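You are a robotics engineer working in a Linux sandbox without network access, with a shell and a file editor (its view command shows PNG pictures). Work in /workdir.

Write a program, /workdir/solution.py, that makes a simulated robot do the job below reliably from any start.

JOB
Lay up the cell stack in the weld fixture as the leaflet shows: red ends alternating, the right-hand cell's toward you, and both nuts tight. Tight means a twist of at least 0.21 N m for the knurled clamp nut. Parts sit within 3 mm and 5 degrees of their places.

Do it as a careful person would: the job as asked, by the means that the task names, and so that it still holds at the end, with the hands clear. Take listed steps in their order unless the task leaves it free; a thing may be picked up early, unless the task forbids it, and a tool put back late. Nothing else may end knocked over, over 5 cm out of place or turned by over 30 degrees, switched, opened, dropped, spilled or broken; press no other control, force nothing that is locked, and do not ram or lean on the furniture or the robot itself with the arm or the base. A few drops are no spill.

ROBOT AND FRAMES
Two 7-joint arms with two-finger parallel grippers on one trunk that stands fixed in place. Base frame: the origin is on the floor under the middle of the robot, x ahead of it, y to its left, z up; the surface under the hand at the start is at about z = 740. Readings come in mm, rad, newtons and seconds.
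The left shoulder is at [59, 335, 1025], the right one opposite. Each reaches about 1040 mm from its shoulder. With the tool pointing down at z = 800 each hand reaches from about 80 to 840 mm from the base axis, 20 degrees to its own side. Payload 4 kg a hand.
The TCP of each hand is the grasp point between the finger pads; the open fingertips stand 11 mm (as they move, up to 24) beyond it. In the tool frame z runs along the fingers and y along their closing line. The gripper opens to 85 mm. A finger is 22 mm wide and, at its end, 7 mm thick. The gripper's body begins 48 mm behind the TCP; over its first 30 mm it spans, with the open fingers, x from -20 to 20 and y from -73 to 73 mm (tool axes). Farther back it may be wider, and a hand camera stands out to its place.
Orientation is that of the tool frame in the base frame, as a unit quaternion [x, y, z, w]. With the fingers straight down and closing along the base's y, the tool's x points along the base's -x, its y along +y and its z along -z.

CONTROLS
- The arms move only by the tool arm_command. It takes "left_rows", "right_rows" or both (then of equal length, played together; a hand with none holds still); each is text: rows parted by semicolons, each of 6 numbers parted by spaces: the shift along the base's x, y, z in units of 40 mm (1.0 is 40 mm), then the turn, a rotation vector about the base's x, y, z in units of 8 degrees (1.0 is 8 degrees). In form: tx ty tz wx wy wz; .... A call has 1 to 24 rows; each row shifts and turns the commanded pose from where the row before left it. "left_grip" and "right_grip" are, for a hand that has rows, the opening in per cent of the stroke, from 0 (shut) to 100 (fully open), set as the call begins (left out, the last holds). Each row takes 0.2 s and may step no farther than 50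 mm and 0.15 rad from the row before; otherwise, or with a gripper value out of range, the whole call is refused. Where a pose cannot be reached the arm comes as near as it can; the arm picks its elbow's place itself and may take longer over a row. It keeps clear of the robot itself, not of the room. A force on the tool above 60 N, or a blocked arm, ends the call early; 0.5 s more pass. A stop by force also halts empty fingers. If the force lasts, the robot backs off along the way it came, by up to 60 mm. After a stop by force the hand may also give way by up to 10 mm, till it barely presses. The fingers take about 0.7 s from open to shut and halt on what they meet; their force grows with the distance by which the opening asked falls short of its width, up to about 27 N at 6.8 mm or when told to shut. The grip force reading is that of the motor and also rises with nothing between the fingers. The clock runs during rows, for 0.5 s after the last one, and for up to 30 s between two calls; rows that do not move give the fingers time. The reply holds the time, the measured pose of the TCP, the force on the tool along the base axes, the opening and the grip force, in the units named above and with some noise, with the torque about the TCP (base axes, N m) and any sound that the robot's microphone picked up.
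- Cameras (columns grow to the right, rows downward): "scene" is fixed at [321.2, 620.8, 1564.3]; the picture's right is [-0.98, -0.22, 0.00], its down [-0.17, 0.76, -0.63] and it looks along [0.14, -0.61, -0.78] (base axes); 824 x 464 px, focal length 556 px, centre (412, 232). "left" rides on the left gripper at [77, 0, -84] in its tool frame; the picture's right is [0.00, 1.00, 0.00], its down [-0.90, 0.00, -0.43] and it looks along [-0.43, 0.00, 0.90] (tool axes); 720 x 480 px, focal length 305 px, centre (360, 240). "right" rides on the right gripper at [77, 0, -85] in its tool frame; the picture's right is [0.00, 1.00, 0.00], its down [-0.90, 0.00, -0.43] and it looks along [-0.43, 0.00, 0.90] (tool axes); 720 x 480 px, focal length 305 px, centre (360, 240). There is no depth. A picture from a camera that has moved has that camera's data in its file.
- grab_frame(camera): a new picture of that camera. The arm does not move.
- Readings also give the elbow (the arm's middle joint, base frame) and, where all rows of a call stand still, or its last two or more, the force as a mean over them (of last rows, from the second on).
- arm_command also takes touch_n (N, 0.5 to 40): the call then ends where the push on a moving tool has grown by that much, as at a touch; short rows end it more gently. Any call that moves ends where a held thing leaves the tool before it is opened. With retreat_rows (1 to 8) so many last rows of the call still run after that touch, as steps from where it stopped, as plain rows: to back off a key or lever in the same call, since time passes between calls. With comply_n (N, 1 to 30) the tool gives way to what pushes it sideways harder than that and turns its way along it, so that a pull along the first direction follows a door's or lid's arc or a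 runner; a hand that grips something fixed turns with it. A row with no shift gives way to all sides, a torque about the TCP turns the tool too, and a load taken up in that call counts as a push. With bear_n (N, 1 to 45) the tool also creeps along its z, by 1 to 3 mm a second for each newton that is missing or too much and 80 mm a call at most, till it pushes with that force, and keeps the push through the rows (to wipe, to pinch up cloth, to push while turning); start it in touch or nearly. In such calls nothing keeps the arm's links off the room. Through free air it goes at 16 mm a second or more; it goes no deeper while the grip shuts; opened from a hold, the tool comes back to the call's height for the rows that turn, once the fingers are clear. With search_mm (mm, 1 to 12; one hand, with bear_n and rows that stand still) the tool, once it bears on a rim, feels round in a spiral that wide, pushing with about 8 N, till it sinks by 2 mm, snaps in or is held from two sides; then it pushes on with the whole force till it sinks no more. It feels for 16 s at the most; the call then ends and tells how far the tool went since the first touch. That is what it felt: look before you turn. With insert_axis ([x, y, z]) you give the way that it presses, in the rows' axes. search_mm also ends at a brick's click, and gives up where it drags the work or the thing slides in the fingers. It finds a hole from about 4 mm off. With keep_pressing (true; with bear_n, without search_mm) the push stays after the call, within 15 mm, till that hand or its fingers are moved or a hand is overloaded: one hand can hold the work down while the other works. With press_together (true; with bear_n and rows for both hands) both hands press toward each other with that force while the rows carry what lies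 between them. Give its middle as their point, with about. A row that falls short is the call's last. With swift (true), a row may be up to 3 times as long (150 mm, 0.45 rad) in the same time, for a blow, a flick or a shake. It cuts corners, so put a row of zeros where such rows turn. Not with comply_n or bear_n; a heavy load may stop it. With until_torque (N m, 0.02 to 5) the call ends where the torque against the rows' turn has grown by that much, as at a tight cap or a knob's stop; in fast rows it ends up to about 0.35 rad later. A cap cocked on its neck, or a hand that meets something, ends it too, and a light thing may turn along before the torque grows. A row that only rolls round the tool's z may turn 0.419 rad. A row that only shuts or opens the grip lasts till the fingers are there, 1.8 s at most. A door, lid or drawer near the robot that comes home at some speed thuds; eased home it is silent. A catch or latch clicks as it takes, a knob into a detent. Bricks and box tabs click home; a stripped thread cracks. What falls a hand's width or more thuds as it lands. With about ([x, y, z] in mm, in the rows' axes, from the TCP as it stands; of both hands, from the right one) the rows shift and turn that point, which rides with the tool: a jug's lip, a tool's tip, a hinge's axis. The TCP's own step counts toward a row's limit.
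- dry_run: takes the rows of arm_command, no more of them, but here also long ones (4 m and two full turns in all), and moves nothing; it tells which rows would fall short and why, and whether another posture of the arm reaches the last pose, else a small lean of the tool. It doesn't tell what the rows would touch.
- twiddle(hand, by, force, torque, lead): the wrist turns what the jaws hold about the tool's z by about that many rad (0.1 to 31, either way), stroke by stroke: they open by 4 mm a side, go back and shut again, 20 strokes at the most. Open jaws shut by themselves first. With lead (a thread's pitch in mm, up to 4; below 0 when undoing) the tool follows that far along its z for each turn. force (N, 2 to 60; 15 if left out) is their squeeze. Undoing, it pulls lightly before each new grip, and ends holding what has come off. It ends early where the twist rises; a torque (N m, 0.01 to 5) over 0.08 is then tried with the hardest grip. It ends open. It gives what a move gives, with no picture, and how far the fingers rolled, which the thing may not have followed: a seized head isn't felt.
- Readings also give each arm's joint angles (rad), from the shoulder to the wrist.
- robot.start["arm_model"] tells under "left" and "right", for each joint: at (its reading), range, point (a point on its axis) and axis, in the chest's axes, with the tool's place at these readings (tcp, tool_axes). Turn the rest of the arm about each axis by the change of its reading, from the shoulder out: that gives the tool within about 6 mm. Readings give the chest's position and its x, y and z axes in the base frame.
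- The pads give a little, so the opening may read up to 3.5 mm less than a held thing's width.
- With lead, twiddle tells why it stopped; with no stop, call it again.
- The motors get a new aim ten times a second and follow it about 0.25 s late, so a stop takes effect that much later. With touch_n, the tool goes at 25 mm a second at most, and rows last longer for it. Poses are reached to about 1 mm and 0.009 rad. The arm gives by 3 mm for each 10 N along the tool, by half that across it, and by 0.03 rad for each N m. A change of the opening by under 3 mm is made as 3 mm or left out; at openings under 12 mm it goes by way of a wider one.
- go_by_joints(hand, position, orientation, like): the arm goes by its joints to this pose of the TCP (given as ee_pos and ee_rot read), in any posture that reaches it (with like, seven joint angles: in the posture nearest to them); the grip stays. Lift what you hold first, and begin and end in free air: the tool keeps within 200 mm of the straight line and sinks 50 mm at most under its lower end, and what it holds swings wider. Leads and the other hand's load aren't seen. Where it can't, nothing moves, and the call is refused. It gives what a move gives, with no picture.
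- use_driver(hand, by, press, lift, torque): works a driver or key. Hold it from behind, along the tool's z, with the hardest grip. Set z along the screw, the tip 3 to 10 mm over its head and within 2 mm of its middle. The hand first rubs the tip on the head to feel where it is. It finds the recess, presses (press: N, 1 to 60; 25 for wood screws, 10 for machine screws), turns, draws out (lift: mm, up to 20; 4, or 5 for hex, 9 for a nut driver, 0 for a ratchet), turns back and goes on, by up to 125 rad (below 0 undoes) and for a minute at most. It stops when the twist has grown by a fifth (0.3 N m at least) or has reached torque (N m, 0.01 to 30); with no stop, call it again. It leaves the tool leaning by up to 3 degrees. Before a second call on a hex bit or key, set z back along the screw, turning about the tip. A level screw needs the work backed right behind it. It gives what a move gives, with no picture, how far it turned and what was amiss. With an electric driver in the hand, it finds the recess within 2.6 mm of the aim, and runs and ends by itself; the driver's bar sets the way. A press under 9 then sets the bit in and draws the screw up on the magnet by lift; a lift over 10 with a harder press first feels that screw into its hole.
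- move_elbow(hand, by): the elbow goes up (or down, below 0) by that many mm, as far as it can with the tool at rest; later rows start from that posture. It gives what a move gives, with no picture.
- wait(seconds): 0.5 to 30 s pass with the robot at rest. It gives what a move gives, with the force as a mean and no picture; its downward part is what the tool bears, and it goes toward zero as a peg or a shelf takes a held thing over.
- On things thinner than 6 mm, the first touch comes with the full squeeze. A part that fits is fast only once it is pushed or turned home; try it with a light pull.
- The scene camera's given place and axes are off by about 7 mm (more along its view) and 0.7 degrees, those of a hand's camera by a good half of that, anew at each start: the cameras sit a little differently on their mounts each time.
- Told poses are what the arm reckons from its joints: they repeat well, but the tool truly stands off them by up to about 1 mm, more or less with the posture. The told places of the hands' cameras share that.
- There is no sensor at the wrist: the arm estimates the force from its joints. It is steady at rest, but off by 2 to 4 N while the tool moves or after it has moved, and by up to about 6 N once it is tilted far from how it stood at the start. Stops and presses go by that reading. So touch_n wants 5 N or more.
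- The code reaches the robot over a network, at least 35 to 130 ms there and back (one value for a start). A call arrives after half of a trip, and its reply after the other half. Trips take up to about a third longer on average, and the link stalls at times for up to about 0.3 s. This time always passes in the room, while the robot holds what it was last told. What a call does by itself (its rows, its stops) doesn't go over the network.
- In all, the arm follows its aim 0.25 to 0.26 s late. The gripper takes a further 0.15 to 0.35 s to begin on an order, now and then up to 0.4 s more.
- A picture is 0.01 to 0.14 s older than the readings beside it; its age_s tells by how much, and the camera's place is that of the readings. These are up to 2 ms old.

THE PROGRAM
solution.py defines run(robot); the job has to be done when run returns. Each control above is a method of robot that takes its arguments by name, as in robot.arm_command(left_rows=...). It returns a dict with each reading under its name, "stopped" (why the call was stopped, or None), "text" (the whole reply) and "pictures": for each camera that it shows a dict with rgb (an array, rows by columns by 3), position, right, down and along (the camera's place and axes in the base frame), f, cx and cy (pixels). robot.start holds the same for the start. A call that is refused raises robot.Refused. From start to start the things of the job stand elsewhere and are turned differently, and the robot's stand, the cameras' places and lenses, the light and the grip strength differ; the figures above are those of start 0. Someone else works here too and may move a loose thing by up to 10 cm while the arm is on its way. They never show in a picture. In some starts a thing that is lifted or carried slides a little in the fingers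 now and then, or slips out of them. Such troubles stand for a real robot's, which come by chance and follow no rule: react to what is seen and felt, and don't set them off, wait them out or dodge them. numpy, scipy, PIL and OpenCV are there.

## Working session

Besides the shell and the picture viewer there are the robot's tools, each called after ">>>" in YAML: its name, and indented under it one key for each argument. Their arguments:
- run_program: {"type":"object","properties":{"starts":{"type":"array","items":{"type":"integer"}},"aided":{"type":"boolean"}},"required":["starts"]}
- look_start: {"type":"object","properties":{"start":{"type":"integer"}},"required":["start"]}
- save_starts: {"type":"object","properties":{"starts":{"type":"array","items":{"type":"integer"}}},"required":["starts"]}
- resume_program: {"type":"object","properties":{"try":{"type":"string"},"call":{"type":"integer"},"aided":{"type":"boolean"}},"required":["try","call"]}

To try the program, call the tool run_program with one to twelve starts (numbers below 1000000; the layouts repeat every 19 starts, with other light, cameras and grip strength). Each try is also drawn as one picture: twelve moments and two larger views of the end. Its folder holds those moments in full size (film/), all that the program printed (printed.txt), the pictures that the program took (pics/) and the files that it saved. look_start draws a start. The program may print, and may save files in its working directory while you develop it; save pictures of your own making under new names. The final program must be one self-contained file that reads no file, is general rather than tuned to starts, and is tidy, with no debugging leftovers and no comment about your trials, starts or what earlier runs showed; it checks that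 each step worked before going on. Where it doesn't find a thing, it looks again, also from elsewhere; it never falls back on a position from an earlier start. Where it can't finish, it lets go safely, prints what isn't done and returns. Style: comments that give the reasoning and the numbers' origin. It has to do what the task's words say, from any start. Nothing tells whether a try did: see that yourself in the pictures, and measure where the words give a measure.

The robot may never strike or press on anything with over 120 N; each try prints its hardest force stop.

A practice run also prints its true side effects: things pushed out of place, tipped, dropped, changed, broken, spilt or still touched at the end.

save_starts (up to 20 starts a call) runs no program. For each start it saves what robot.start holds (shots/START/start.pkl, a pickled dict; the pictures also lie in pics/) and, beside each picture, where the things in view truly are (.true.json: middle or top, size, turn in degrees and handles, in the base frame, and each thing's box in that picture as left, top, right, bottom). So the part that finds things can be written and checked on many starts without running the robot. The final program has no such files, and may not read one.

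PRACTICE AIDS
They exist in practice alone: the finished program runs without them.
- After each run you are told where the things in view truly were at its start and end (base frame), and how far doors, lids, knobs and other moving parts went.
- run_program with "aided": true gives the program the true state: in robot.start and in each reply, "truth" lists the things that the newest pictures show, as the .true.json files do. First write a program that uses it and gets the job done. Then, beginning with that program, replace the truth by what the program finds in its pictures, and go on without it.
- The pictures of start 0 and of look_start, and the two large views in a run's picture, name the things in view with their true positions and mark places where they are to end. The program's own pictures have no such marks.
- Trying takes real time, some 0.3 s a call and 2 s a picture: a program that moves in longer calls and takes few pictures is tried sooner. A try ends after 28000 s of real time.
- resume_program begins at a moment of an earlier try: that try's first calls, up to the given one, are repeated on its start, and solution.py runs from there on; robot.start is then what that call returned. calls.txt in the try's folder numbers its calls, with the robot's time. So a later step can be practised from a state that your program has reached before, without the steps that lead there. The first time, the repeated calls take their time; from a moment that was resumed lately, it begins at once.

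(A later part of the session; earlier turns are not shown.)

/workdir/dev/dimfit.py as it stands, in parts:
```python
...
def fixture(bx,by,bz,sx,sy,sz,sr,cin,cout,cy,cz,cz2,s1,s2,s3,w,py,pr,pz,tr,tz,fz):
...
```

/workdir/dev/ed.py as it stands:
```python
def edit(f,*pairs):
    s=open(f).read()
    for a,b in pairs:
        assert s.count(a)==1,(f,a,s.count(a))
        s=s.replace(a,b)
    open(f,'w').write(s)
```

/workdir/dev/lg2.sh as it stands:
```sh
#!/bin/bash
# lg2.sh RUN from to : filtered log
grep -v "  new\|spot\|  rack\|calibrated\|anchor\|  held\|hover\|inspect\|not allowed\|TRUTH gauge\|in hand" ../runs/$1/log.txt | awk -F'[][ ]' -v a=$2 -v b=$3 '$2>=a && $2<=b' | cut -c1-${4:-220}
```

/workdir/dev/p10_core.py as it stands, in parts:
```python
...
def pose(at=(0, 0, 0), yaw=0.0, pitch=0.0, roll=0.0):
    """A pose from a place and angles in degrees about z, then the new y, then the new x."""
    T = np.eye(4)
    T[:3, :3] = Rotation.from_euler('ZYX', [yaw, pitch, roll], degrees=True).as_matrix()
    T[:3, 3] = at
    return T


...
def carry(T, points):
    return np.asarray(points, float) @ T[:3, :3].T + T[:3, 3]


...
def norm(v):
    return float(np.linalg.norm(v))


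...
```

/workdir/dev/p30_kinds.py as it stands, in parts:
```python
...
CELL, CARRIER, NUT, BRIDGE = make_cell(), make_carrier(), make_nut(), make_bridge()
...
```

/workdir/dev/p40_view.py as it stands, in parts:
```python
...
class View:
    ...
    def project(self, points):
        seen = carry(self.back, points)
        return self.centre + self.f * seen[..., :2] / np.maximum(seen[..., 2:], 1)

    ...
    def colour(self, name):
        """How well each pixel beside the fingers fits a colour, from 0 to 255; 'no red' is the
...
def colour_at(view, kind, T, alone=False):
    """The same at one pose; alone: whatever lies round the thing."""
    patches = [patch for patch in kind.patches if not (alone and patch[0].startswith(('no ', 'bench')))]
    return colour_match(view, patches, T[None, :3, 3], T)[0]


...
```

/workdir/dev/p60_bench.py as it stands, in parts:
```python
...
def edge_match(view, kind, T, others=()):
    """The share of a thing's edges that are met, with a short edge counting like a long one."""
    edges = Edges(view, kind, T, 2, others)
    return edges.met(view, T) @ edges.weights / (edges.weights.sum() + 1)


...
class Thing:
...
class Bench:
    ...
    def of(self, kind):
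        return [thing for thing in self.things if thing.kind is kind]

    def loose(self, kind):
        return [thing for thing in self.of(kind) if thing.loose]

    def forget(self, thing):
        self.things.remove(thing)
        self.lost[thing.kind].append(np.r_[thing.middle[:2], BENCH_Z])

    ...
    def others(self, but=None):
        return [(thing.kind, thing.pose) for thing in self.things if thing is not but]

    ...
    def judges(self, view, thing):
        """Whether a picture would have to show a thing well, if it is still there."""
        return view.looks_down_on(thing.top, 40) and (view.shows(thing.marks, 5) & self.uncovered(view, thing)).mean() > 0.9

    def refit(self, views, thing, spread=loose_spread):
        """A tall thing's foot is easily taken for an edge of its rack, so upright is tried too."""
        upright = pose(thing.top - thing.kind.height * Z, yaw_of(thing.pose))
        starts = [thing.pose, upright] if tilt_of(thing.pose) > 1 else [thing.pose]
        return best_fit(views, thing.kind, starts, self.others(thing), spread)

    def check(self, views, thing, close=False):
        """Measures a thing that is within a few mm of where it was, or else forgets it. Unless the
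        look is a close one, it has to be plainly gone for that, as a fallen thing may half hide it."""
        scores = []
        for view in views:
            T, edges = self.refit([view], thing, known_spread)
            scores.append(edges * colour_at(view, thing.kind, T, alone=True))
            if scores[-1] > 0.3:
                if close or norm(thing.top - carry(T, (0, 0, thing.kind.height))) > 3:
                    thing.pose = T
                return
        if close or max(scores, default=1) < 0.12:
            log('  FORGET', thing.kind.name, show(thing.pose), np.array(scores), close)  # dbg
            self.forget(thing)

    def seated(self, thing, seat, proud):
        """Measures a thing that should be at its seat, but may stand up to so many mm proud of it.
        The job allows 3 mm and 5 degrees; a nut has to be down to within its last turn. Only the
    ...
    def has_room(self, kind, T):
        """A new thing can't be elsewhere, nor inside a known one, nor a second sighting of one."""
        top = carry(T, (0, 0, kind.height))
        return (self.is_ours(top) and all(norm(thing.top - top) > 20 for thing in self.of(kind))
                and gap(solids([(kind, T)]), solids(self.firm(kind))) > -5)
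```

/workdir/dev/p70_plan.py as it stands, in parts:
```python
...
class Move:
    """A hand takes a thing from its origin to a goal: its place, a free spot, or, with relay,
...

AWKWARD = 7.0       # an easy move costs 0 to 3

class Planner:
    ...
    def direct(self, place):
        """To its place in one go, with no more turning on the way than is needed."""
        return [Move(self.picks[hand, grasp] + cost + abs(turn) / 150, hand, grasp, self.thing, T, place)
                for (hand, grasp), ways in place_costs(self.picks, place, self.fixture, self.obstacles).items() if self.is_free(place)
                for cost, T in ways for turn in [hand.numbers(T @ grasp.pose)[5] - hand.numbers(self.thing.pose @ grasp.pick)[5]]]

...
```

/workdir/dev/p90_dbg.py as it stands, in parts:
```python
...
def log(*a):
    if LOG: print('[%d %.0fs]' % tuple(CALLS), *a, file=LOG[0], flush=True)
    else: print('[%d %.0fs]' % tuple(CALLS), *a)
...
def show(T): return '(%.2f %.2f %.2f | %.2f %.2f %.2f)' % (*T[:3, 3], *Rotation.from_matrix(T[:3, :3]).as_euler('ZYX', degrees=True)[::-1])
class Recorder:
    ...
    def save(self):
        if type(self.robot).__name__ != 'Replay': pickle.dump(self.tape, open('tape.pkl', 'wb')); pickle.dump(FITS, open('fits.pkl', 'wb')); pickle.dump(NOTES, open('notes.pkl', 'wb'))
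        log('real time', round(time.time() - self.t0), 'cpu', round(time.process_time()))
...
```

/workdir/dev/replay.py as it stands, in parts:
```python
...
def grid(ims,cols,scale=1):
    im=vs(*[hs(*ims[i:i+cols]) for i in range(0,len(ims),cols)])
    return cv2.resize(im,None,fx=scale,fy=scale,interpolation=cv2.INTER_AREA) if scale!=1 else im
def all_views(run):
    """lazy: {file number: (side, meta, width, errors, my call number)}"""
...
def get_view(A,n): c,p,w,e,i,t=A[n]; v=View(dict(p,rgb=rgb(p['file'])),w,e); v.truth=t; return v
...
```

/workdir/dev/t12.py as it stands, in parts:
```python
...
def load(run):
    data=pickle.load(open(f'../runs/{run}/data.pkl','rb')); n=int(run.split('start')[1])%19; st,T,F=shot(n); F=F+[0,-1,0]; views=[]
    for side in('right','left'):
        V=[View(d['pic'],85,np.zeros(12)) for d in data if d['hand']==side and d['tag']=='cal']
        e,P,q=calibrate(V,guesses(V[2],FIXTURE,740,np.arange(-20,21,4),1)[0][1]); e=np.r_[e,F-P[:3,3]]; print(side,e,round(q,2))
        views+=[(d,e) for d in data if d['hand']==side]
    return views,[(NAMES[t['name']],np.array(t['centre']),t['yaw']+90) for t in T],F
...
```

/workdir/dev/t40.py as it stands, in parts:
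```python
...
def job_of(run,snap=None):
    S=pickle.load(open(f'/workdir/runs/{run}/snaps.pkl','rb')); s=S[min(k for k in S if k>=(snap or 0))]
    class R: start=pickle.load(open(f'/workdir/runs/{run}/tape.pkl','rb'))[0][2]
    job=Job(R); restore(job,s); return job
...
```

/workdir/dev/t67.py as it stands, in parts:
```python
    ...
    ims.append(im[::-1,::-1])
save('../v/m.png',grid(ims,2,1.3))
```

View /workdir/v/m.png

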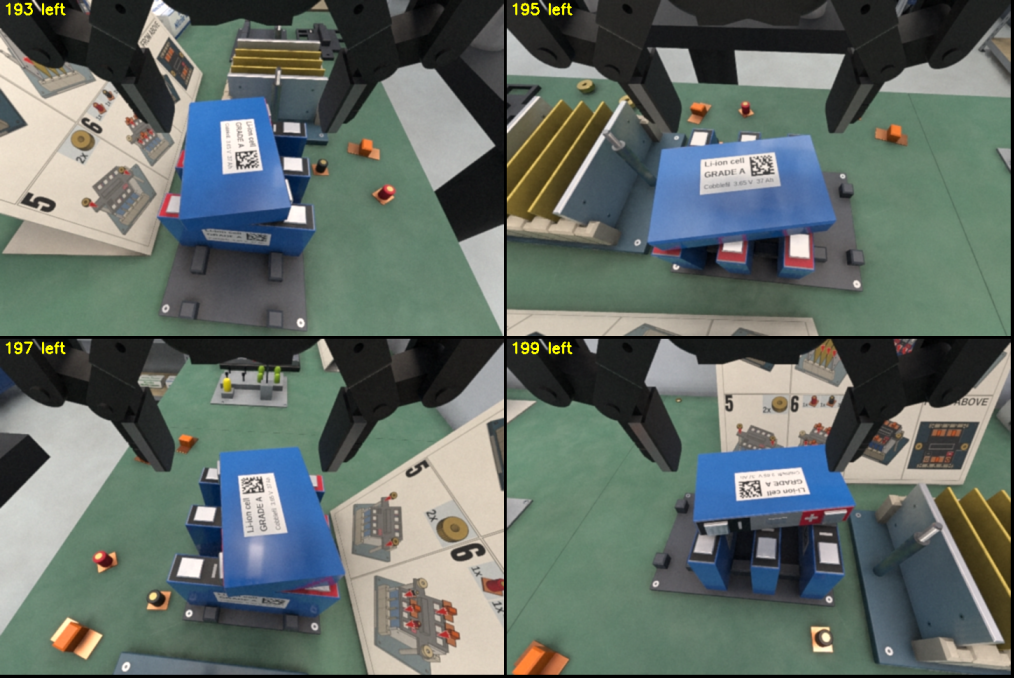

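```bash
cd /workdir/dev; cat replay.py | head -40; grep -h "FORGET" ../runs/0[23]*/log.txt | grep False | wc -l; for r in ../runs/02[5-9]* ../runs/03*; do grep -H "FORGET" $r/log.txt | grep False | sed 's/.*runs.//; s/.log.txt//' | cut -c1-150; done | head -50; ./lg2.sh 033_start49 190 260 170 | grep sighting
```

```text
# replays a recorded try offline with the program that ran it, and keeps the inputs of every fit
from lib import *
import lib,sys,io,contextlib
from PIL import Image
class End(BaseException): pass
class Replay:
    class Refused(Exception): pass
    def __init__(s,run,stop=None):
        s.dir=f'{HERE}/../runs/{run}'; s.tape=pickle.load(open(s.dir+'/tape.pkl','rb')); s.i=0; s.stop=stop
        s.files=sorted((f for f in glob.glob(s.dir+'/pics/*.png') if not os.path.basename(f).startswith('000')),key=lambda f:int(os.path.basename(f).split('_')[0])); s.k=0
        s.start=s.tape[0][2]
        for c,p in s.start['pictures'].items(): p['file']=f'{s.dir}/pics/000_{c}.png'; p['rgb']=rgb(p['file'])
    def __getattr__(s,name):
        def call(**kw):
            s.i+=1
            if s.i>=len(s.tape) or (s.stop and s.i>s.stop): raise End()
            n,k,r=s.tape[s.i]
            if n!=name: print('DIVERGED at',s.i,n,name,file=sys.stderr); raise End()
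            if isinstance(r,str): raise s.Refused(r)
            r=dict(r)
            if r.get('pictures'):
                r['pictures']={c:dict(p,rgb=rgb(s.files[s.k]),file=s.files[s.k]) for c,p in r['pictures'].items()}; s.k+=1
            return r
        return call
def rgb(f): return np.array(Image.open(f).convert('RGB'))
KINDS={k.name:k for k in (*PARTS,*RACKS,FIXTURE,LEAFLET)}
def replay(run,stop=None,current=False,quiet=True):
    ns={}; exec(compile(open(f'{HERE}/../solution.py' if current else f'{HERE}/../runs/{run}/solution.py').read(),'sol','exec'),ns); fits=[]
    V=ns['View']; i0,c0,s0=V.__init__,V.correct,ns['settle']
    def init(s,p,w,e): s.raw=({k:v for k,v in p.items() if k!='rgb'},w); i0(s,p,w,e)
    def corr(s,e): s.err=np.array(e); c0(s,e)
    def settle(views,kind,T,spread,reach,others=(),about=None,**kw):
        out=s0(views,kind,T,spread,reach,others,about,**kw); by=sys._getframe(1).f_code.co_name
        if by=='best_fit': by=sys._getframe(2).f_code.co_name; by=sys._getframe(3).f_code.co_name if by=='refit' else by
        if by not in('<genexpr>','sightings'): fits.append(dict(call=ns['CALLS'][0],by=by,views=[(*v.raw,v.err) for v in views],kind=kind.name,T=T,out=out[0],score=out[1],others=[(k.name,P) for k,P in others],about=about,spread=spread,reach=reach))
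        return out
    V.__init__,V.correct,ns['settle']=init,corr,settle
    job=ns['Job'](ns['Recorder'](Replay(run,stop)))
    with contextlib.redirect_stdout(io.StringIO() if quiet else sys.stdout):
        try: job.do()
6
029_start38:[40 104s]   FORGET separator (643.49 -376.58 744.81 | 0.29 -0.04 -0.08) [0.11] False
033_start49:[199 350s]   FORGET cell (681.55 285.12 745.09 | 0.40 -0.24 0.16) [0.05 0.05 0.09] False
033_start49:[199 350s]   FORGET cell (681.21 226.60 745.25 | -0.02 -0.13 0.07) [0.06 0.11 0.09 0.1 ] False
033_start49:[199 350s]   FORGET cell (681.34 169.42 745.49 | 0.62 -0.14 0.00) [0.07 0.08 0.1 ] False
033_start51:[225 382s]   FORGET cell (632.31 117.47 744.99 | 0.15 -0.19 -0.01) [0.05 0.03 0.05 0.06] False
033_start51:[545 1292s]   FORGET cell (631.84 116.06 747.03 | -7.37 -0.16 0.13) [0.08 0.08 0.06] False
[199 350s]   sighting cell [671.65 238.46 740.  ] 0.33 (736.15 237.50 853.56 | 89.97 0.18 -78.31) TRUTH (array([1.37, 0.12, 0.42]), 90, 34.0)
[208 398s]   sighting cell [681.23 168.93 740.  ] 0.12 (609.95 229.13 782.73 | -101.44 -0.61 -90.26) TRUTH [([691.0, 228.0, 854.0], 90, 34.0), ([682.0, 284.0, 793.0], 0, 
[217 439s]   sighting cell [681.11 226.61 740.  ] 0.09 (618.00 232.92 794.55 | 75.08 5.20 90.46) TRUTH (array([ 18.11,  -8.4 , -13.73]), 0, -90.0)
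[250 531s]   sighting cell [630. 172. 740.] 0.14 (682.34 196.89 834.33 | 160.26 0.82 -0.85) TRUTH (array([  0.53, -12.86,   3.37]), 0, -90.0)
[259 569s]   sighting cell [666. 288. 740.] 0.1 (617.15 197.54 783.90 | 84.11 -0.17 92.14) TRUTH [([691.0, 228.0, 854.0], 90, 34.0), ([682.0, 284.0, 793.0], 0, -90.0), ([
```

```bash
cd /workdir/dev; sed -n 40,80p replay.py; cat > t70.py <<'E'
from t40 import *
def go(run,snap,call):
    job=job_of(run,snap); A,S=all_views(run); ns=[k for k in A if A[k][4]<=call][-4:]; views=[get_view(A,n) for n in ns]; b=job.bench
    ghosts=[Thing(CELL,job.fixture.pose@pose((35.4,270+y,5))) for y in (-87,-29,29,87)]
    for t in b.loose(CELL)+[g for g in ghosts if b.has_room(CELL,g.pose)]:
        out=[]
        for v in views:
            T,e=b.refit([v],t,known_spread); out.append('%s %.2f %.2f em %.2f'%('J' if b.judges(v,t) else '-',e,colour_at(v,CELL,T,True),edge_match(v,CELL,T,b.others(t))))
        print(run,'ghost' if t in ghosts else '     ',show(t.pose)[:24],out)
go('033_start49',190,199); 
S=pickle.load(open('/workdir/runs/033_start51/snaps.pkl','rb')); print(sorted(S))
go('033_start51',max(k for k in S if k<225),225); go('033_start51',max(k for k in S if k<545),545)
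E
python3 t70.py 2>&1 | grep -v Warn; ./lg2.sh 033_start51 200 240 240;  ./lg2.sh 033_start51 530 560 240
```

```text
        try: job.do()
        except End: pass
        except ns['Trouble'] as t: print('Trouble',t)
    return job,fits,ns
def fits(run):
    f=f'{HERE}/../runs/{run}/fits.pkl'
    if not os.path.exists(f): pickle.dump(replay(run)[1],open(f,'wb'))
    F=pickle.load(open(f,'rb'))
    for f in F: f['run']=run; f['kind']=KINDS.get(f['kind']); f['others']=[(KINDS[k],P) for k,P in f['others'] if k in KINDS]
    return F
def files(run): return sorted((f for f in glob.glob(f'{HERE}/../runs/{run}/pics/*.png') if not os.path.basename(f).startswith('000')),key=lambda f:int(os.path.basename(f).split('_')[0]))
def view_of(run,p,w,e): return View(dict(p,rgb=rgb(p['file'] if 'n' not in p else files(run)[p['n']-1])),w,e)
def views(f): return [view_of(f['run'],*v) for v in f['views']]
def notes(run):
    N=pickle.load(open(f'{HERE}/../runs/{run}/notes.pkl','rb'))
    for n in N: n['run']=run; n['kind']=KINDS[n['kind']]
    return N
def grid(ims,cols,scale=1):
    im=vs(*[hs(*ims[i:i+cols]) for i in range(0,len(ims),cols)])
    return cv2.resize(im,None,fx=scale,fy=scale,interpolation=cv2.INTER_AREA) if scale!=1 else im
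def all_views(run):
    """lazy: {file number: (side, meta, width, errors, my call number)}"""
    tape=pickle.load(open(f'{HERE}/../runs/{run}/tape.pkl','rb')); S=pickle.load(open(f'{HERE}/../runs/{run}/snaps.pkl','rb'))
    s=S[max(S)]; err=dict(zip(('right','left'),[h[0] for h in s['hands']])); fs=files(run); out={}; k=0; w={'left':85,'right':85}
    n=sum(1 for t in tape[1:] if isinstance(t[2],dict) and t[2].get('pictures')); k=len(fs)-n
    for i,(name,kw,r) in enumerate(tape):
        if not isinstance(r,dict): continue
        for c in w: w[c]=r.get(c+'_width',w[c])
        if i and r.get('pictures'):
            for c,p in r['pictures'].items():
                if c!='scene': out[int(os.path.basename(fs[k]).split('_')[0])]=(c,dict(p,file=fs[k]),w[c],err[c],i,r.get('truth'))
                k+=1
    return out,S
def get_view(A,n): c,p,w,e,i,t=A[n]; v=View(dict(p,rgb=rgb(p['file'])),w,e); v.truth=t; return v
def things_of(s): return [(KINDS[n],T) for n,T,*_ in s['things']]
def triangulate(views,pixels):
    M=np.zeros((3,3)); b=np.zeros(3)
    for v,p in zip(views,pixels):
        d=unit(v.camera[:3,:3]@np.r_[(np.array(p)-v.centre)/v.f,1]); P=np.eye(3)-np.outer(d,d); M+=P; b+=P@v.camera[:3,3]
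    return np.linalg.solve(M,b)
def ortho(v,T,z,xr,yr,s=4):
033_start49       (681.55 285.12 745.09 |  ['J 0.41 0.13 em 0.40', 'J 0.25 0.20 em 0.25', '- 0.35 0.37 em 0.41', 'J 0.33 0.26 em 0.30']
033_start49       (681.21 226.60 745.25 |  ['J 0.36 0.20 em 0.41', 'J 0.33 0.34 em 0.35', 'J 0.33 0.26 em 0.37', 'J 0.39 0.26 em 0.35']
033_start49       (681.34 169.42 745.49 |  ['- 0.35 0.26 em 0.39', 'J 0.34 0.20 em 0.35', 'J 0.41 0.20 em 0.40', 'J 0.39 0.26 em 0.37']
033_start49 ghost (681.34 342.47 745.00 |  ['J 0.07 0.26 em 0.09', 'J 0.10 0.26 em 0.12', '- 0.11 0.26 em 0.13', '- 0.14 0.26 em 0.12']
[36, 54, 86, 116, 143, 170, 201, 216, 371, 392, 424, 536, 631, 660, 664, 669, 673, 678, 694, 730, 734, 747, 793, 834, 838, 843, 857, 893, 920, 951, 981, 996, 1033, 1037, 1041, 1045, 1050, 1054]
033_start51       (631.89 175.47 744.74 |  ['J 0.68 1.00 em 0.71', 'J 0.64 1.00 em 0.68', '- 0.67 1.00 em 0.71', '- 0.65 1.00 em 0.71']
033_start51       (632.31 117.47 744.99 |  ['J 0.24 0.20 em 0.29', 'J 0.21 0.17 em 0.22', 'J 0.20 0.26 em 0.17', 'J 0.21 0.26 em 0.22']
033_start51       (803.07 250.76 738.93 |  ['- 0.58 0.41 em 0.61', '- 0.69 0.30 em 0.69', '- 0.69 0.55 em 0.64', '- 0.68 0.55 em 0.61']
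033_start51 ghost (633.39 233.06 745.00 |  ['J 0.09 0.26 em 0.09', 'J 0.14 0.26 em 0.15', '- 0.09 0.26 em 0.08', '- 0.13 0.27 em 0.15']
033_start51 ghost (633.54 291.06 745.00 |  ['- 0.00 0.30 em 0.00', '- 0.11 0.26 em 0.13', '- 0.09 0.26 em 0.08', '- 0.07 0.26 em 0.07']
033_start51       (631.84 116.06 747.03 |  ['- 0.27 0.26 em 0.25', 'J 0.33 0.26 em 0.32', 'J 0.31 0.26 em 0.29', 'J 0.25 0.26 em 0.29']
033_start51 ghost (633.24 175.06 745.00 |  ['- 0.21 0.26 em 0.20', '- 0.18 0.26 em 0.21', 'J 0.05 0.26 em 0.05', 'J 0.07 0.26 em 0.09']
033_start51 ghost (633.39 233.06 745.00 |  ['- 0.03 0.26 em 0.03', '- 0.18 0.26 em 0.21', '- 0.00 0.30 em 0.00', '- 0.08 0.26 em 0.14']
033_start51 ghost (633.54 291.06 745.00 |  ['- 0.07 0.26 em 0.10', '- 0.06 0.26 em 0.06', '- 0.00 0.30 em 0.00', '- 0.02 0.26 em 0.02']
[201 334s]   seated [0.49 0.51] 0.5 (0.07 0.78 -1.60 | -0.05 -0.00 -0.11) [0.5  0.46 0.41 0.21 0.23 0.23 0.33 0.31]
[203 344s] cell 3 from the right   left cost 1.6 place side [  0   0  91   0   0 180] w 26 depth 14.0 lean 12 (631.93 233.46 744.84 | 0.01 -0.24 -0.03) -> (597.25 -50.68 754.00 | 0.00 0.00 179.85)
[211 355s]   gripped 26.4 29.7 [1.2 0.9 2.2] (0.10 -0.31 -0.40 | 0.12 0.41 -0.05)
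[213 358s] INJECT drop cell 10 31
[216 363s] TROUBLE the cell slipped out of the fingers
[225 382s]   FORGET cell (632.31 117.47 744.99 | 0.15 -0.19 -0.01) [0.05 0.03 0.05 0.06] False
[225 382s]   sighting cell [616.62 103.55 740.  ] 0.11 (621.80 75.13 842.23 | 148.30 -2.02 103.83) TRUTH (array([12.3 , -6.48, 15.16]), 90, -89.0)
[234 430s]   sighting cell [632.15 117.36 740.  ] 0.1 (614.11 79.22 836.68 | -151.76 -4.74 -68.67) TRUTH [([802.0, 251.0, 787.0], 0, -119.0), ([658.0, 76.0, 817.0], 90, -89.0), ([632.0, 176.0, 793.0], 0, -90.0), ([632.0, 123.0, 795.0], 8, -
[530 1254s] SHOVE cell right 15.3 0 19.2 [654.16  73.9  869.73   2.27  -3.3    0.  ] [692.04  72.59 869.43   5.41  -8.41   0.  ]
[534 1266s]   shoved None [692.77  71.43 862.49   2.07  -3.44   0.23] [  1.6 -12.6   4.8]
[536 1270s] TROUBLE the cell had to be pushed from where it lay
[545 1292s]   FORGET cell (631.84 116.06 747.03 | -7.37 -0.16 0.13) [0.08 0.08 0.06] False
[545 1292s]   sighting cell [696.07  63.48 740.  ] 0.35 (622.71 82.67 818.25 | -89.33 50.81 -89.74) TRUTH (array([-1.2 ,  0.55,  1.4 ]), 90, -90.0)
[554 1339s]   sighting cell [631.7  121.89 740.  ] 0.08 (611.96 -33.41 990.47 | -99.66 -43.81 132.32) TRUTH [([596.0, -110.0, 801.0], 0, 90.0), ([669.0, 83.0, 820.0], 90, -90.0), ([598.0, -50.0, 801.0], 0, 90.0), ([632.0, 123.0, 795.0], 7, 
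```

```bash
cd /workdir/dev; cat > /tmp/e.py <<'E'
from ed import edit
edit('p60_bench.py',
('''        """Measures a thing that is within a few mm of where it was, or else forgets it. Unless the
        look is a close one, it has to be plainly gone for that, as a fallen thing may half hide it."""
        scores = []
        for view in views:
            T, edges = self.refit([view], thing, known_spread)
            scores.append(edges * colour_at(view, thing.kind, T, alone=True))
            if scores[-1] > 0.3:
                if close or norm(thing.top - carry(T, (0, 0, thing.kind.height))) > 3:
                    thing.pose = T
                return
        if close or max(scores, default=1) < 0.12:
            log('  FORGET', thing.kind.name, show(thing.pose), np.array(scores), close)  # dbg
            self.forget(thing)
''','''        """Measures a thing that is within a few mm of where it was, or else forgets it. Unless the
        look is a close one, it has to be plainly gone for that: one that a fallen thing half hides
        still meets a third of its edges, an empty spot up to a fifth."""
        gone = bool(views)
        for view in views:
            T, edges = self.refit([view], thing, known_spread)
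            score = edges * colour_at(view, thing.kind, T, alone=True)
            if score > 0.3:
                if close or norm(thing.top - carry(T, (0, 0, thing.kind.height))) > 3:
                    thing.pose = T
                return
            gone &= score < 0.12 and edges < 0.3
        if close or gone:
            log('  FORGET', thing.kind.name, show(thing.pose), round(score, 2), round(edges, 2), close)  # dbg
            self.forget(thing)
'''))
edit('p70_plan.py',
('''        """To its place in one go, with no more turning on the way than is needed."""
        return [Move(self.picks[hand, grasp] + cost + abs(turn) / 150, hand, grasp, self.thing, T, place)
''','''        """To its place in one go, with no more turning on the way than is needed. The nearest
        things go first, so that none is carried over the others."""
        far = norm(self.thing.pose[:2, 3] - carry(self.fixture, place.pose[:3, 3])[:2]) / 200
        return [Move(self.picks[hand, grasp] + cost + far + abs(turn) / 150, hand, grasp, self.thing, T, place)
'''),
('AWKWARD = 7.0       # an easy move costs 0 to 3','AWKWARD = 8.5       # an easy move costs 1 to 5'))
E
PYTHONPATH=. python3 /tmp/e.py; for s in 52 53; do ./lg2.sh 033_start$s 370 480 250 | grep -i "nut\|thud\|TROUB" | head -14; echo; done
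```

```text
[388 670s] left nut   right cost 0.8 place side [   0    0   16    0    0 -120] w 30 depth 11.5 lean 0 (382.37 -193.81 739.13 | -0.01 0.01 -0.00) -> (548.17 30.80 865.00 | 0.00 0.00 0.10)
[399 690s] INJECT drop clamp nut 1 12
[401 692s]    !! arm_command None ['heard: thud']
[402 694s]    !! arm_command None ['heard: thud']
[402 694s] TROUBLE the clamp nut slipped out of the fingers
[411 713s]   sighting clamp nut [ 440.39 -114.63  740.  ] 0.13 (383.22 -80.39 739.10 | 0.46 0.09 129.95) TRUTH (array([-1.26,  0.34,  1.15]), 0, 100.0)
[444 797s]   sighting clamp nut [634.  16. 740.] 0.13 (715.23 -148.09 751.95 | -74.05 -8.52 -90.57) TRUTH [([382.0, -80.0, 748.0], 0, 100.0)]
[453 830s]   sighting clamp nut [466.  16. 740.] 0.13 (383.35 -80.45 740.03 | -0.10 -0.03 -65.10) TRUTH (array([-1.36,  0.44,  0.22]), 0, 100.0)
[462 863s]   sighting clamp nut [310. 140. 740.] 0.12 (260.04 306.23 790.15 | -66.18 15.37 -83.20) TRUTH [([382.0, -80.0, 748.0], 0, 100.0)]

[406 665s] left nut   right cost 0.7 place side [   0    0   16    0    0 -120] w 30 depth 11.5 lean 0 (245.51 53.24 740.21 | 0.01 -0.06 -0.00) -> (447.70 130.27 865.00 | 0.00 0.00 -0.09)
[409 673s]   FORGET clamp nut (245.51 53.24 740.21 | 0.01 -0.06 -0.00) [0.19] True
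[420 692s] left nut   right cost 0.7 place side [   0    0   16    0    0 -120] w 30 depth 11.5 lean 0 (245.39 53.19 740.09 | 0.01 0.03 0.00) -> (447.70 130.27 865.00 | 0.00 0.00 -0.09)
[422 698s]   FORGET clamp nut (245.39 53.19 740.09 | 0.01 0.03 0.00) [0.22] True
[432 716s] left nut   right cost 0.7 place side [   0    0   16    0    0 -120] w 30 depth 11.5 lean 0 (245.45 53.17 739.68 | -0.01 0.01 -0.00) -> (447.70 130.27 865.00 | 0.00 0.00 -0.09)
[441 733s] INJECT drop clamp nut 6 8
[443 736s]    !! arm_command None ['heard: thud']
[444 737s] TROUBLE the clamp nut slipped out of the fingers
[453 755s]   sighting clamp nut [245.45  52.8  740.  ] 0.17 (93.61 29.38 739.87 | 0.71 -0.02 119.56) TRUTH [([326.0, 46.0, 748.0], 0, -22.0)]
[467 802s]   sighting clamp nut [ 93.69  29.43 740.  ] 0.14 (286.72 40.23 855.80 | -179.06 -24.99 -153.34) TRUTH [([326.0, 46.0, 748.0], 0, -22.0)]
```

View /workdir/runs/033_start53/film.png

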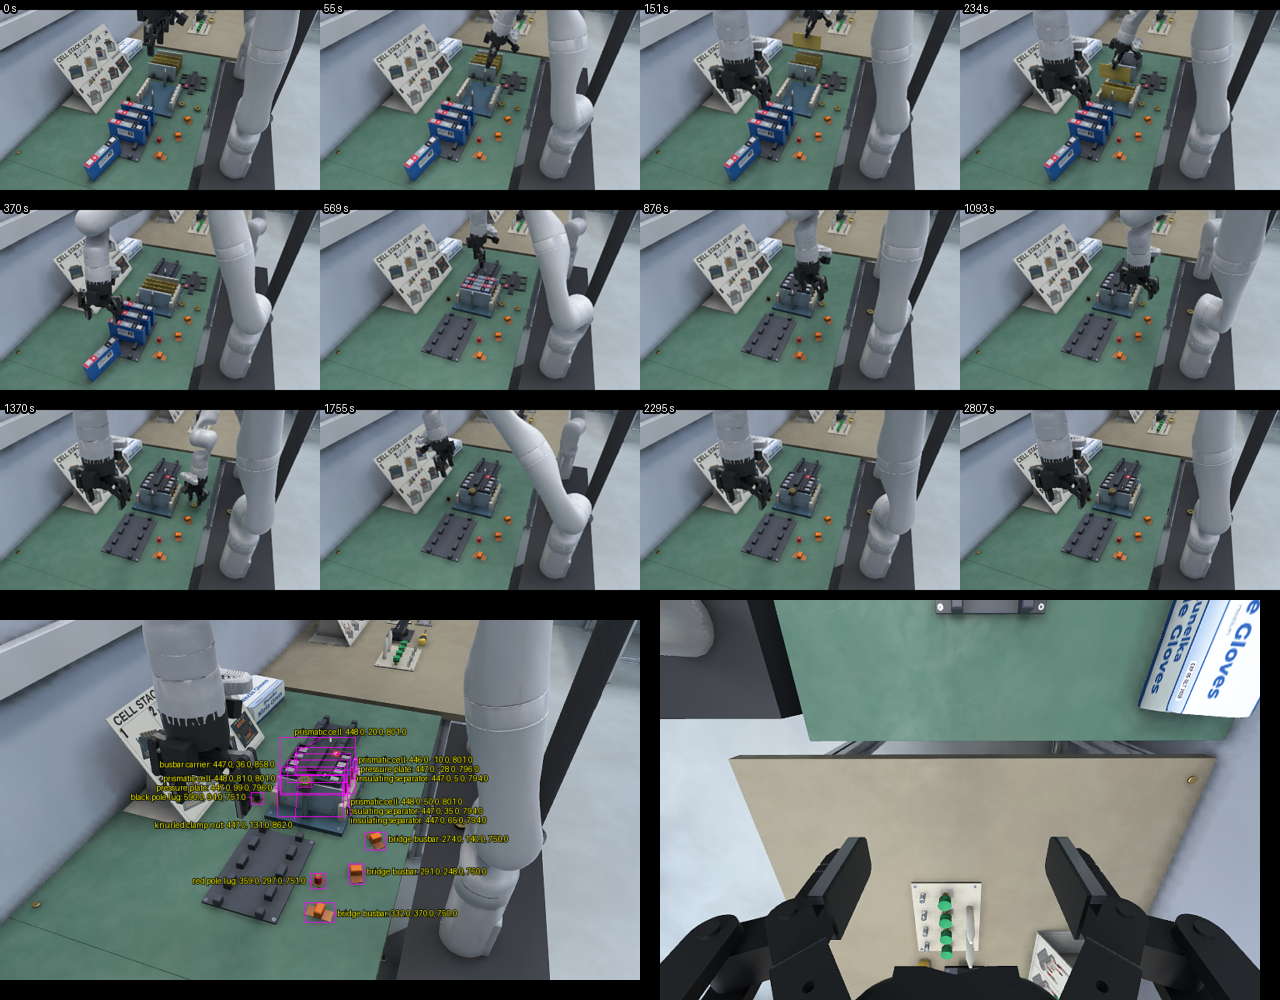

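```bash
cd /workdir/dev; cat > t71.py <<'E'
from t40 import *
job=job_of('033_start53',400); A,S=all_views('033_start53'); b=job.bench; ims=[]
for c in (409,422,434):
    v=get_view(A,max(k for k in A if A[k][4]<=c)); t=min(b.of(NUT),key=lambda t:t.pose[0,3])
    T,e=b.refit([v],t,known_spread); print(c,e,colour_at(v,NUT,T,True),colour_at(v,NUT,T),show(T))
    p=v.project(T[:3,3]).astype(int); crop=lambda im:cv2.resize(np.ascontiguousarray(im[p[1]-50:p[1]+50,p[0]-50:p[0]+50]),None,fx=3,fy=3)
    ims+=[crop(np.clip(v.image,0,255).astype(np.uint8)),crop(v.colour(NUT.colours[0])[...,None].repeat(3,2))]
save('../v/m.png',grid(ims,6,.7)); print(NUT.colours,[(n,len(p)) for n,p in NUT.patches])
E
python3 t71.py; cat p40*.py
```

```text
409 0.7637306934183336 0.25532416164393484 0.25532416164393484 (245.49 53.10 740.20 | 0.01 -0.06 -0.00)
422 0.7565721370770434 0.28432770958015025 0.28432770958015025 (245.43 53.29 740.20 | 0.01 -0.06 -0.00)
434 0.7570194980514575 0.5966111804587592 0.5958716348930944 (245.40 53.28 740.20 | 0.01 -0.06 -0.00)
('brass',) [('brass', 12), ('no brass', 12), ('bench', 12)]


# ---------------------------------------------------------------- pictures

BENCH_Z = 740.0

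# The hand camera in the tool frame, as the task gives it.
MOUNT = pose((76.85, 0, -84.55), pitch=-25.48) @ pose(yaw=90)

# Ranges of log(red / green), log(blue / green) and log(brightest / 128), taken from samples
# of each material in pictures whose light is evened out on the green bench mat.
COLOURS = {'bench': ((-0.45, -0.12), (-0.33, -0.04), (-0.8, 0.5)),
           'slate': ((-0.55, -0.05), (0.0, 0.45), (-0.8, 0.8)),
           'cream': ((-0.06, 0.2), (-0.3, 0.08), (0.05, 9)),
           'pale': ((-0.12, 0.18), (-0.2, 0.18), (-0.2, 9)),
           'grey': ((-0.19, 0.18), (-0.18, 0.22), (-0.6, 9)),
           'blue': ((-9, -0.08), (0.1, 9), (-9, 9)),
           'dark': ((-0.15, 0.25), (-0.2, 0.28), (-9, 0.0)),
           'red': ((0.35, 9), (-0.2, 9), (-9, 9)),
           'orange': ((0.28, 9), (-9, -0.3), (-9, 9)),
           'yellow': ((-0.1, 0.32), (-9, -0.25), (-9, 9)),
           'brass': ((-0.08, 0.28), (-1.3, 0.0), (-0.4, 9)),
           'metal': ((-0.06, 0.85), (-1.3, 0.0), (-0.4, 9))}


class View:
    """One picture of a hand's camera."""

    def __init__(self, picture, width, errors):
        self.f = picture['f']
        self.centre = np.array([picture['cx'], picture['cy']]) - 0.5
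        self.told = pose(picture['position'])
        axes = np.transpose([picture['right'], picture['down'], picture['along']])
        self.told[:3, :3] = Rotation.from_matrix(axes).as_matrix()
        self.correct(errors)
        self.image = cv2.GaussianBlur(np.asarray(picture['rgb'], np.float32), (0, 0), 0.7)
        self.size = np.array(self.image.shape[1::-1])
        self.maps = {}
        # The mat is the only green thing; scaling it to one value takes out exposure and cast.
        some = self.image[::4, ::4].reshape(-1, 3)
        mat = some[(some[:, 1] > 1.12 * some[:, 0]) & (some[:, 1] > 1.03 * some[:, 2]) & (some[:, 1] > 40)]
        if len(mat) > 200:
            self.image *= np.float32((100, 128, 108) / np.median(mat, 0))
        self.open = np.ones(self.image.shape[:2], np.uint8)
        for low, high in make_fingers(width).boxes:
            corners = self.project(carry(self.tool, list(itertools.product(*zip(low - 1, high + 1)))))
            cv2.fillConvexPoly(self.open, cv2.convexHull(np.round(corners).astype(np.int32)), 0)

    def correct(self, errors):
        """Takes in what the told figures are off by: the camera on its mount (6 numbers), the
        fingers (3) and the whole arm (3)."""
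        told = shifted(self.told, errors[9:12])
        self.camera, self.tool = told @ nudge(errors[:6]), told @ inv(MOUNT) @ pose(errors[6:9])
        self.back = inv(self.camera)

    def project(self, points):
        seen = carry(self.back, points)
        return self.centre + self.f * seen[..., :2] / np.maximum(seen[..., 2:], 1)

    def rays(self, pixels):
        """For each pixel, the step along its line of sight that goes 1 mm deeper into the picture."""
        return np.c_[(pixels - self.centre) / self.f, np.ones(len(pixels))] @ self.camera[:3, :3].T

    def on_plane(self, pixels, z):
        """Where the rays through these pixels meet a level plane."""
        rays = self.rays(pixels)
        return self.camera[:3, 3] + rays * (z - self.camera[2, 3]) / np.minimum(rays[:, 2:], -1e-3)

    def read(self, image, pixels, margin=0):
        """An image's values at these pixels, 0 outside of it."""
        inside = ((pixels >= margin) & (pixels <= self.size - 1 - margin)).all(-1)
        index = (np.where(inside[..., None], pixels, 0) + 0.5).astype(np.int32)
        return image[index[..., 1], index[..., 0]] * inside

    def shows(self, points, margin=0):
        """Which points are in the picture and not behind the fingers."""
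        return self.read(self.open, self.project(points), margin) > 0

    def looks_down_on(self, points, degrees):
        """Which points are seen at no more than this angle from straight above."""
        ray = self.camera[:3, 3] - points
        return ray[..., 2] > np.linalg.norm(ray, axis=-1) * math.cos(math.radians(degrees))

    def sample(self, pixels):
        pixels = pixels.astype(np.float32)
        return cv2.remap(self.image, pixels[..., 0], pixels[..., 1], cv2.INTER_CUBIC,
                         borderMode=cv2.BORDER_REPLICATE)

    def colour(self, name):
        """How well each pixel beside the fingers fits a colour, from 0 to 255; 'no red' is the
        opposite of 'red'."""
        if not self.maps:
            red, green, blue = cv2.split(np.log(self.image + 4))
            tones = (red - green, blue - green, np.maximum(np.maximum(red, green), blue) - math.log(132))
            for key, ranges in COLOURS.items():
                inside = [np.minimum(tone - low, high - tone) for tone, (low, high) in zip(tones, ranges)]
                self.maps[key] = np.uint8(255 * np.clip(0.5 + np.minimum.reduce(inside) / 0.08, 0, 1)) * self.open
        if name not in self.maps:
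            self.maps[name] = (255 - self.maps[name[3:]]) * self.open
        return self.maps[name]


def colour_match(view, patches, places, turn):
    """How well the picture's colours fit a thing, turned by the pose `turn`, at each of these
    places: a product over its patches, in which one wrong patch leaves a quarter."""
    score = np.ones(len(places))
    for colour, points in patches:
        left = np.flatnonzero(score > 0.4)
        pixels = view.project(places[left, None] + points @ turn[:3, :3].T)
        shown = view.read(view.open, pixels)
        fitting = view.read(view.colour(colour), pixels).sum(1) / 255
        # A patch that is out of sight counts as doubtful, not as wrong.
        score[left] *= (0.004 + (fitting + 0.003) / (shown.sum(1) + 0.01)) ** 0.25
    return score


def colour_at(view, kind, T, alone=False):
    """The same at one pose; alone: whatever lies round the thing."""
    patches = [patch for patch in kind.patches if not (alone and patch[0].startswith(('no ', 'bench')))]
    return colour_match(view, patches, T[None, :3, 3], T)[0]


def guesses(view, kind, z, yaws, most):
    """The likeliest upright poses of a thing with its foot at height z, by colour alone: each
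    pixel of its first colour is taken for its first point, at each of the turns."""
    colour, anchor = kind.patches[0][0], kind.patches[0][1][0]
    radius = max(np.abs(points[:, :2]).max() for _, points in kind.patches)
    grain = 4.0 if kind.count == 1 and radius > 115 else 2.0
    rows, columns = np.nonzero(view.colour(colour) > 100)
    spots = view.on_plane(np.c_[columns, rows], z + anchor[2])
    spots = spots[view.looks_down_on(spots, 65 if grain > 2 else 52)]
    spots = spots[np.unique(np.round(spots[:, :2] / grain) @ (1, 1e4), return_index=True)[1]]
    places, scores = [], []
    for yaw in yaws:
        places.append(spots - carry(pose(yaw=yaw), anchor))
        scores.append(colour_match(view, kind.patches, places[-1], pose(yaw=yaw)))
    places, scores, turns = np.concatenate(places), np.concatenate(scores), np.repeat(yaws, len(spots))
    found = []
    while len(found) < most and scores.max(initial=0) > 0.45:
        best = scores.argmax()
        off, turn = np.linalg.norm(places - places[best], axis=1), wrap(turns - turns[best], kind.period or 360)
        # Colours fit over a range of poses; its middle is the best guess.
        weight = np.exp((scores - scores[best]) / 0.02) * (off < 6 * grain) * (np.abs(turn) < 40)
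        weight /= weight.sum()
        found.append((scores[best], pose(weight @ places, turns[best] + weight @ turn)))
        scores[off < 8 * grain] = 0
    return found
```

View /workdir/v/m.png

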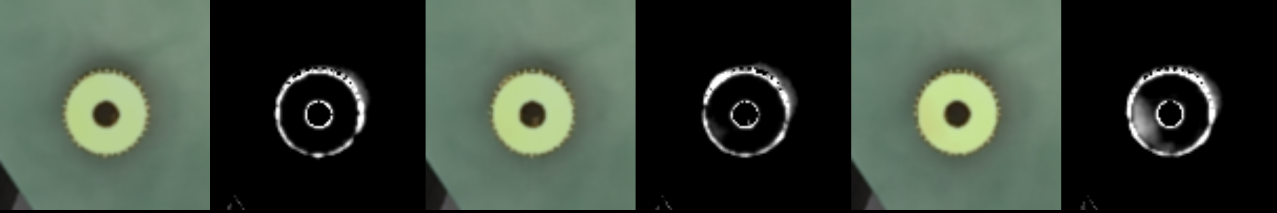

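```bash
cd /workdir/dev; cat >> t71.py <<'E'
raw=rgb(A[max(k for k in A if A[k][4]<=409)][1]['file']); print(raw[p[1]-12:p[1]+13:6,p[0]+10], raw.max((0,1)), np.median(raw[p[1]-50:p[1]-30,p[0]-50:p[0]+50].reshape(-1,3),0), v.image[p[1],p[0]+10])
E
python3 t71.py | tail -6; sed -n 1,140p p30*.py
```

```text
('brass',) [('brass', 12), ('no brass', 12), ('bench', 12)]
[[255 253 181]
 [254 254 176]
 [254 254 168]
 [255 255 168]
 [254 254 168]] [255 255 255] [156. 165. 134.] [199.7  225.74 149.92]


# ---------------------------------------------------------------- the things of the job
# Sizes in mm, measured by fitting these shapes to close pictures. Each thing's frame is under
# the middle of its foot; in the finished stack its axes are the fixture's (x away from the
# robot, y to the left), or those turned by half a turn.

class Kind(Shape):
    """A sort of thing: its shape, and the patches of colour by which it is first spotted."""

    def __init__(self, name, count, height, period, step, colours):
        super().__init__(step)
        self.name, self.count, self.height, self.colours = name, count, height, colours
        self.period = period        # the turn (degrees) after which it looks the same; 0: round
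        self.mass = 0.0             # kg, where it matters
        self.patches = []           # (colour, points); the search starts from the very first point
        self.skin = []              # (colour, point, normal) on all sides, to find it when it has fallen
        self.rests = [(0, 0)]       # the pitches and rolls, either way, at which it lies still on the mat

    def paint(self, colour, xs, ys, z):
        self.patches.append((colour, np.array([(x, y, z) for x in xs for y in ys], float)))
        if colour in self.colours:
            self.skin += [(colour, point, Z) for point in self.patches[-1][1]]

    def paint_ring(self, colour, half_x, half_y, z):
        a = np.radians(np.arange(15, 360, 30))
        self.patches.append((colour, np.c_[half_x * np.cos(a), half_y * np.sin(a), z + 0 * a]))

    def coat(self, colour, low, high, faces):
        """Skin along the rims of some of a box's faces, which are given by their normals."""
        low, high = np.array(low, float), np.array(high, float)
        for face in faces:
            lines = [[(a, b)[int(n > 0)]] if n else np.linspace(a + 2, b - 2, 2 + int((b - a) / 22))
                     for a, b, n in zip(low, high, face)]
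            self.skin += [(colour, point, face) for point in np.array(list(itertools.product(*lines)))
                          if (np.minimum(point - low, high - point) < 2.1).sum() > 1]

    def coat_rod(self, colour, radius, z0, z1):
        for out in (pose(yaw=yaw)[:3, 0] for yaw in range(0, 360, 36)):
            self.skin += [(colour, radius * out + z * Z, out) for z in (z0 + 2, z1 - 2)]
            self.skin += [(colour, (radius - 2) * out + z * Z, face) for z, face in ((z0, -Z), (z1, Z))]


PITCH = 30.33           # of the cells and the separators' slots
PLATE_Y = 63.4          # the pressure plates' slots
STUD_Y = 96.0
TERMINAL_X = 55.0
FLOOR, COMB_TOP, STUD_TOP = 14.0, 62.0, 128.0


def make_fixture():
    kind = Kind('weld fixture', 1, STUD_TOP, 180, 3.0, ('slate', 'cream', 'pale'))
    kind.frame(0, 0, 12.2, 96.9, 116.9)
    kind.solid((-96.9, -116.9, 0), (96.9, 116.9, 12.2))
    for a in (-1, 1):
        # The combs' walls are upright to 58.3; above that their teeth are chamfered.
        kind.solid((a * 74.8, -80, 0), (a * 92, 80, 58.3))
        kind.solid((a * 77.3, -78, 58.3), (a * 89.5, 78, COMB_TOP))
        kind.edge((a * 92, -80, 58.3), (a * 92, 80, 58.3), a * X, a * X)
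        kind.edge((a * 92, -80, FLOOR), (a * 92, 80, FLOOR), a * X, a * X)
        for b in (-1, 1):
            kind.ring(a * 86, b * 106, 14.35, 3.7)
            kind.edge((a * 74.8, b * 80, 58.3), (a * 92, b * 80, 58.3), Z, b * Y)
            kind.edge((a * 92, b * 80, FLOOR), (a * 92, b * 80, 58.3), a * X, b * Y)
            for tooth in ((2, PITCH - 2), (PITCH + 2, 59), (68, 80)):
                for z in (FLOOR, 58.3):
                    kind.edge(*[(a * 74.8, b * y, z) for y in tooth], -a * X, -a * X)
                for y in tooth:
                    kind.edge((a * 74.8, b * y, FLOOR), (a * 74.8, b * y, 58.3), -a * X, -a * X)
        kind.rod(0, a * STUD_Y, 7, FLOOR, 104)
        kind.rod(0, a * STUD_Y, 4, 104, STUD_TOP)
        kind.ring(0, a * STUD_Y, 104, 7)
        kind.ring(0, a * STUD_Y, STUD_TOP, 3.3)
    for a in (-1, 1):
        kind.paint('cream', (a * 84,), (15, -15, 45, -45, 74, -74), COMB_TOP)
        kind.paint('slate', (-75, -55, -35, 35, 55, 75), (a * 109,), FLOOR)
        kind.paint('no slate', (-70, -45, 45, 70), (a * 124,), FLOOR)
    kind.paint('slate', (-30, 0, 30), (-50, 0, 50), FLOOR)
    return kind


def make_leaflet():
    """An A3 tent card, 424 wide, that leans back by 30 degrees from its foot line."""
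    kind = Kind('leaflet', 1, 260, 360, 6.0, ('grey',))
    for z in range(0, 260, 20):
        kind.solid((0.577 * z, -215, z), (200, 215, z + 20))
    return kind


RACK_FLOOR = 5.0


def make_rack(name, half_x, half_y, height, slots):
    """Two rows of teeth on a base. slots: for each its y, its half width and the kind it takes."""
    kind = Kind(name, 1, height, 180, 3.0, ('dark',))
    kind.slots = slots
    kind.frame(0, 0, RACK_FLOOR, half_x, half_y)
    kind.solid((-half_x, -half_y, 0), (half_x, half_y, RACK_FLOOR))
    walls = [-half_y] + [y + a * half for y, half, _ in slots for a in (-1, 1)] + [half_y]
    for a, y0, y1 in ((a, *tooth) for a in (-1, 1) for tooth in zip(walls[::2], walls[1::2])):
        kind.block((a * 37.3, y0, RACK_FLOOR), (a * 52.8, y1, height))
        kind.solid((a * 39, y0 + 1.5, height), (a * 51, y1 - 1.5, height + 2.7))        # the chamfered top
    return kind


def make_sheet(name, count, thickness, height, colour, face_colour):
    kind = Kind(name, count, height, 180, 2.0, (face_colour,))
    kind.bevel, kind.rests = 0.5, [(0, 90)]
    kind.block((-80, -thickness / 2, 0), (80, thickness / 2, height))
    kind.coat(face_colour, *kind.boxes[0], (Y, -Y) if thickness < 5 else (X, -X, Y, -Y, Z, -Z))
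    # Only the top edge spans the whole length when it is seen from above.
    for a in (-1, 1):
        kind.paint(colour, (a * 73, a * 77), (0,), height)
        kind.paint('no ' + colour, (a * 85, a * 90), (0,), height)
    kind.paint(colour, np.arange(-60, 61, 20), (0,), height)
    return kind


def make_cell():
    """Its x points to the red end."""
    kind = Kind('cell', 4, 91, 360, 2.0, ('blue', 'pale', 'red', 'dark'))
    kind.mass, kind.rests = 0.72, [(0, 0), (0, 90)]
    kind.block((-73.8, -13, 0), (73.8, 13, 91))
    kind.coat('blue', *kind.boxes[0], (X, -X, Y, -Y, -Z))
    kind.frame(0, 0, 91.6, 10.2, 5.1)                   # the vent
    for a, colour in ((1, 'red'), (-1, 'dark')):
        kind.frame(a * TERMINAL_X, 0, 94.2, 10, 8.6)
        kind.solid((a * 45, -8.6, 91), (a * 65, 8.6, 94.2))
        kind.edge((a * 24.15, -12, 91), (a * 24.15, 12, 91), Z, Z)
        kind.paint(colour, (a * 28, a * 40.5, a * 69.5), (-8, 8), 91)
        kind.paint('pale', (a * 51, a * 59), (-4, 4), 94.2)
    kind.paint('pale', (-19, -8, 8, 19), (-8, 0, 8), 91)
    return kind


def make_carrier():
    kind = Kind('busbar carrier', 1, 25, 360, 2.5, ('dark', 'red'))
    kind.coat('dark', (-74, -66, 0), (74, 66, 8), (Z, -Z))
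    kind.coat('dark', (-14.7, -110, 0), (14.7, 110, 8), (Z, -Z))
    kind.solid((-74, -66, 0), (74, 66, 8))
```

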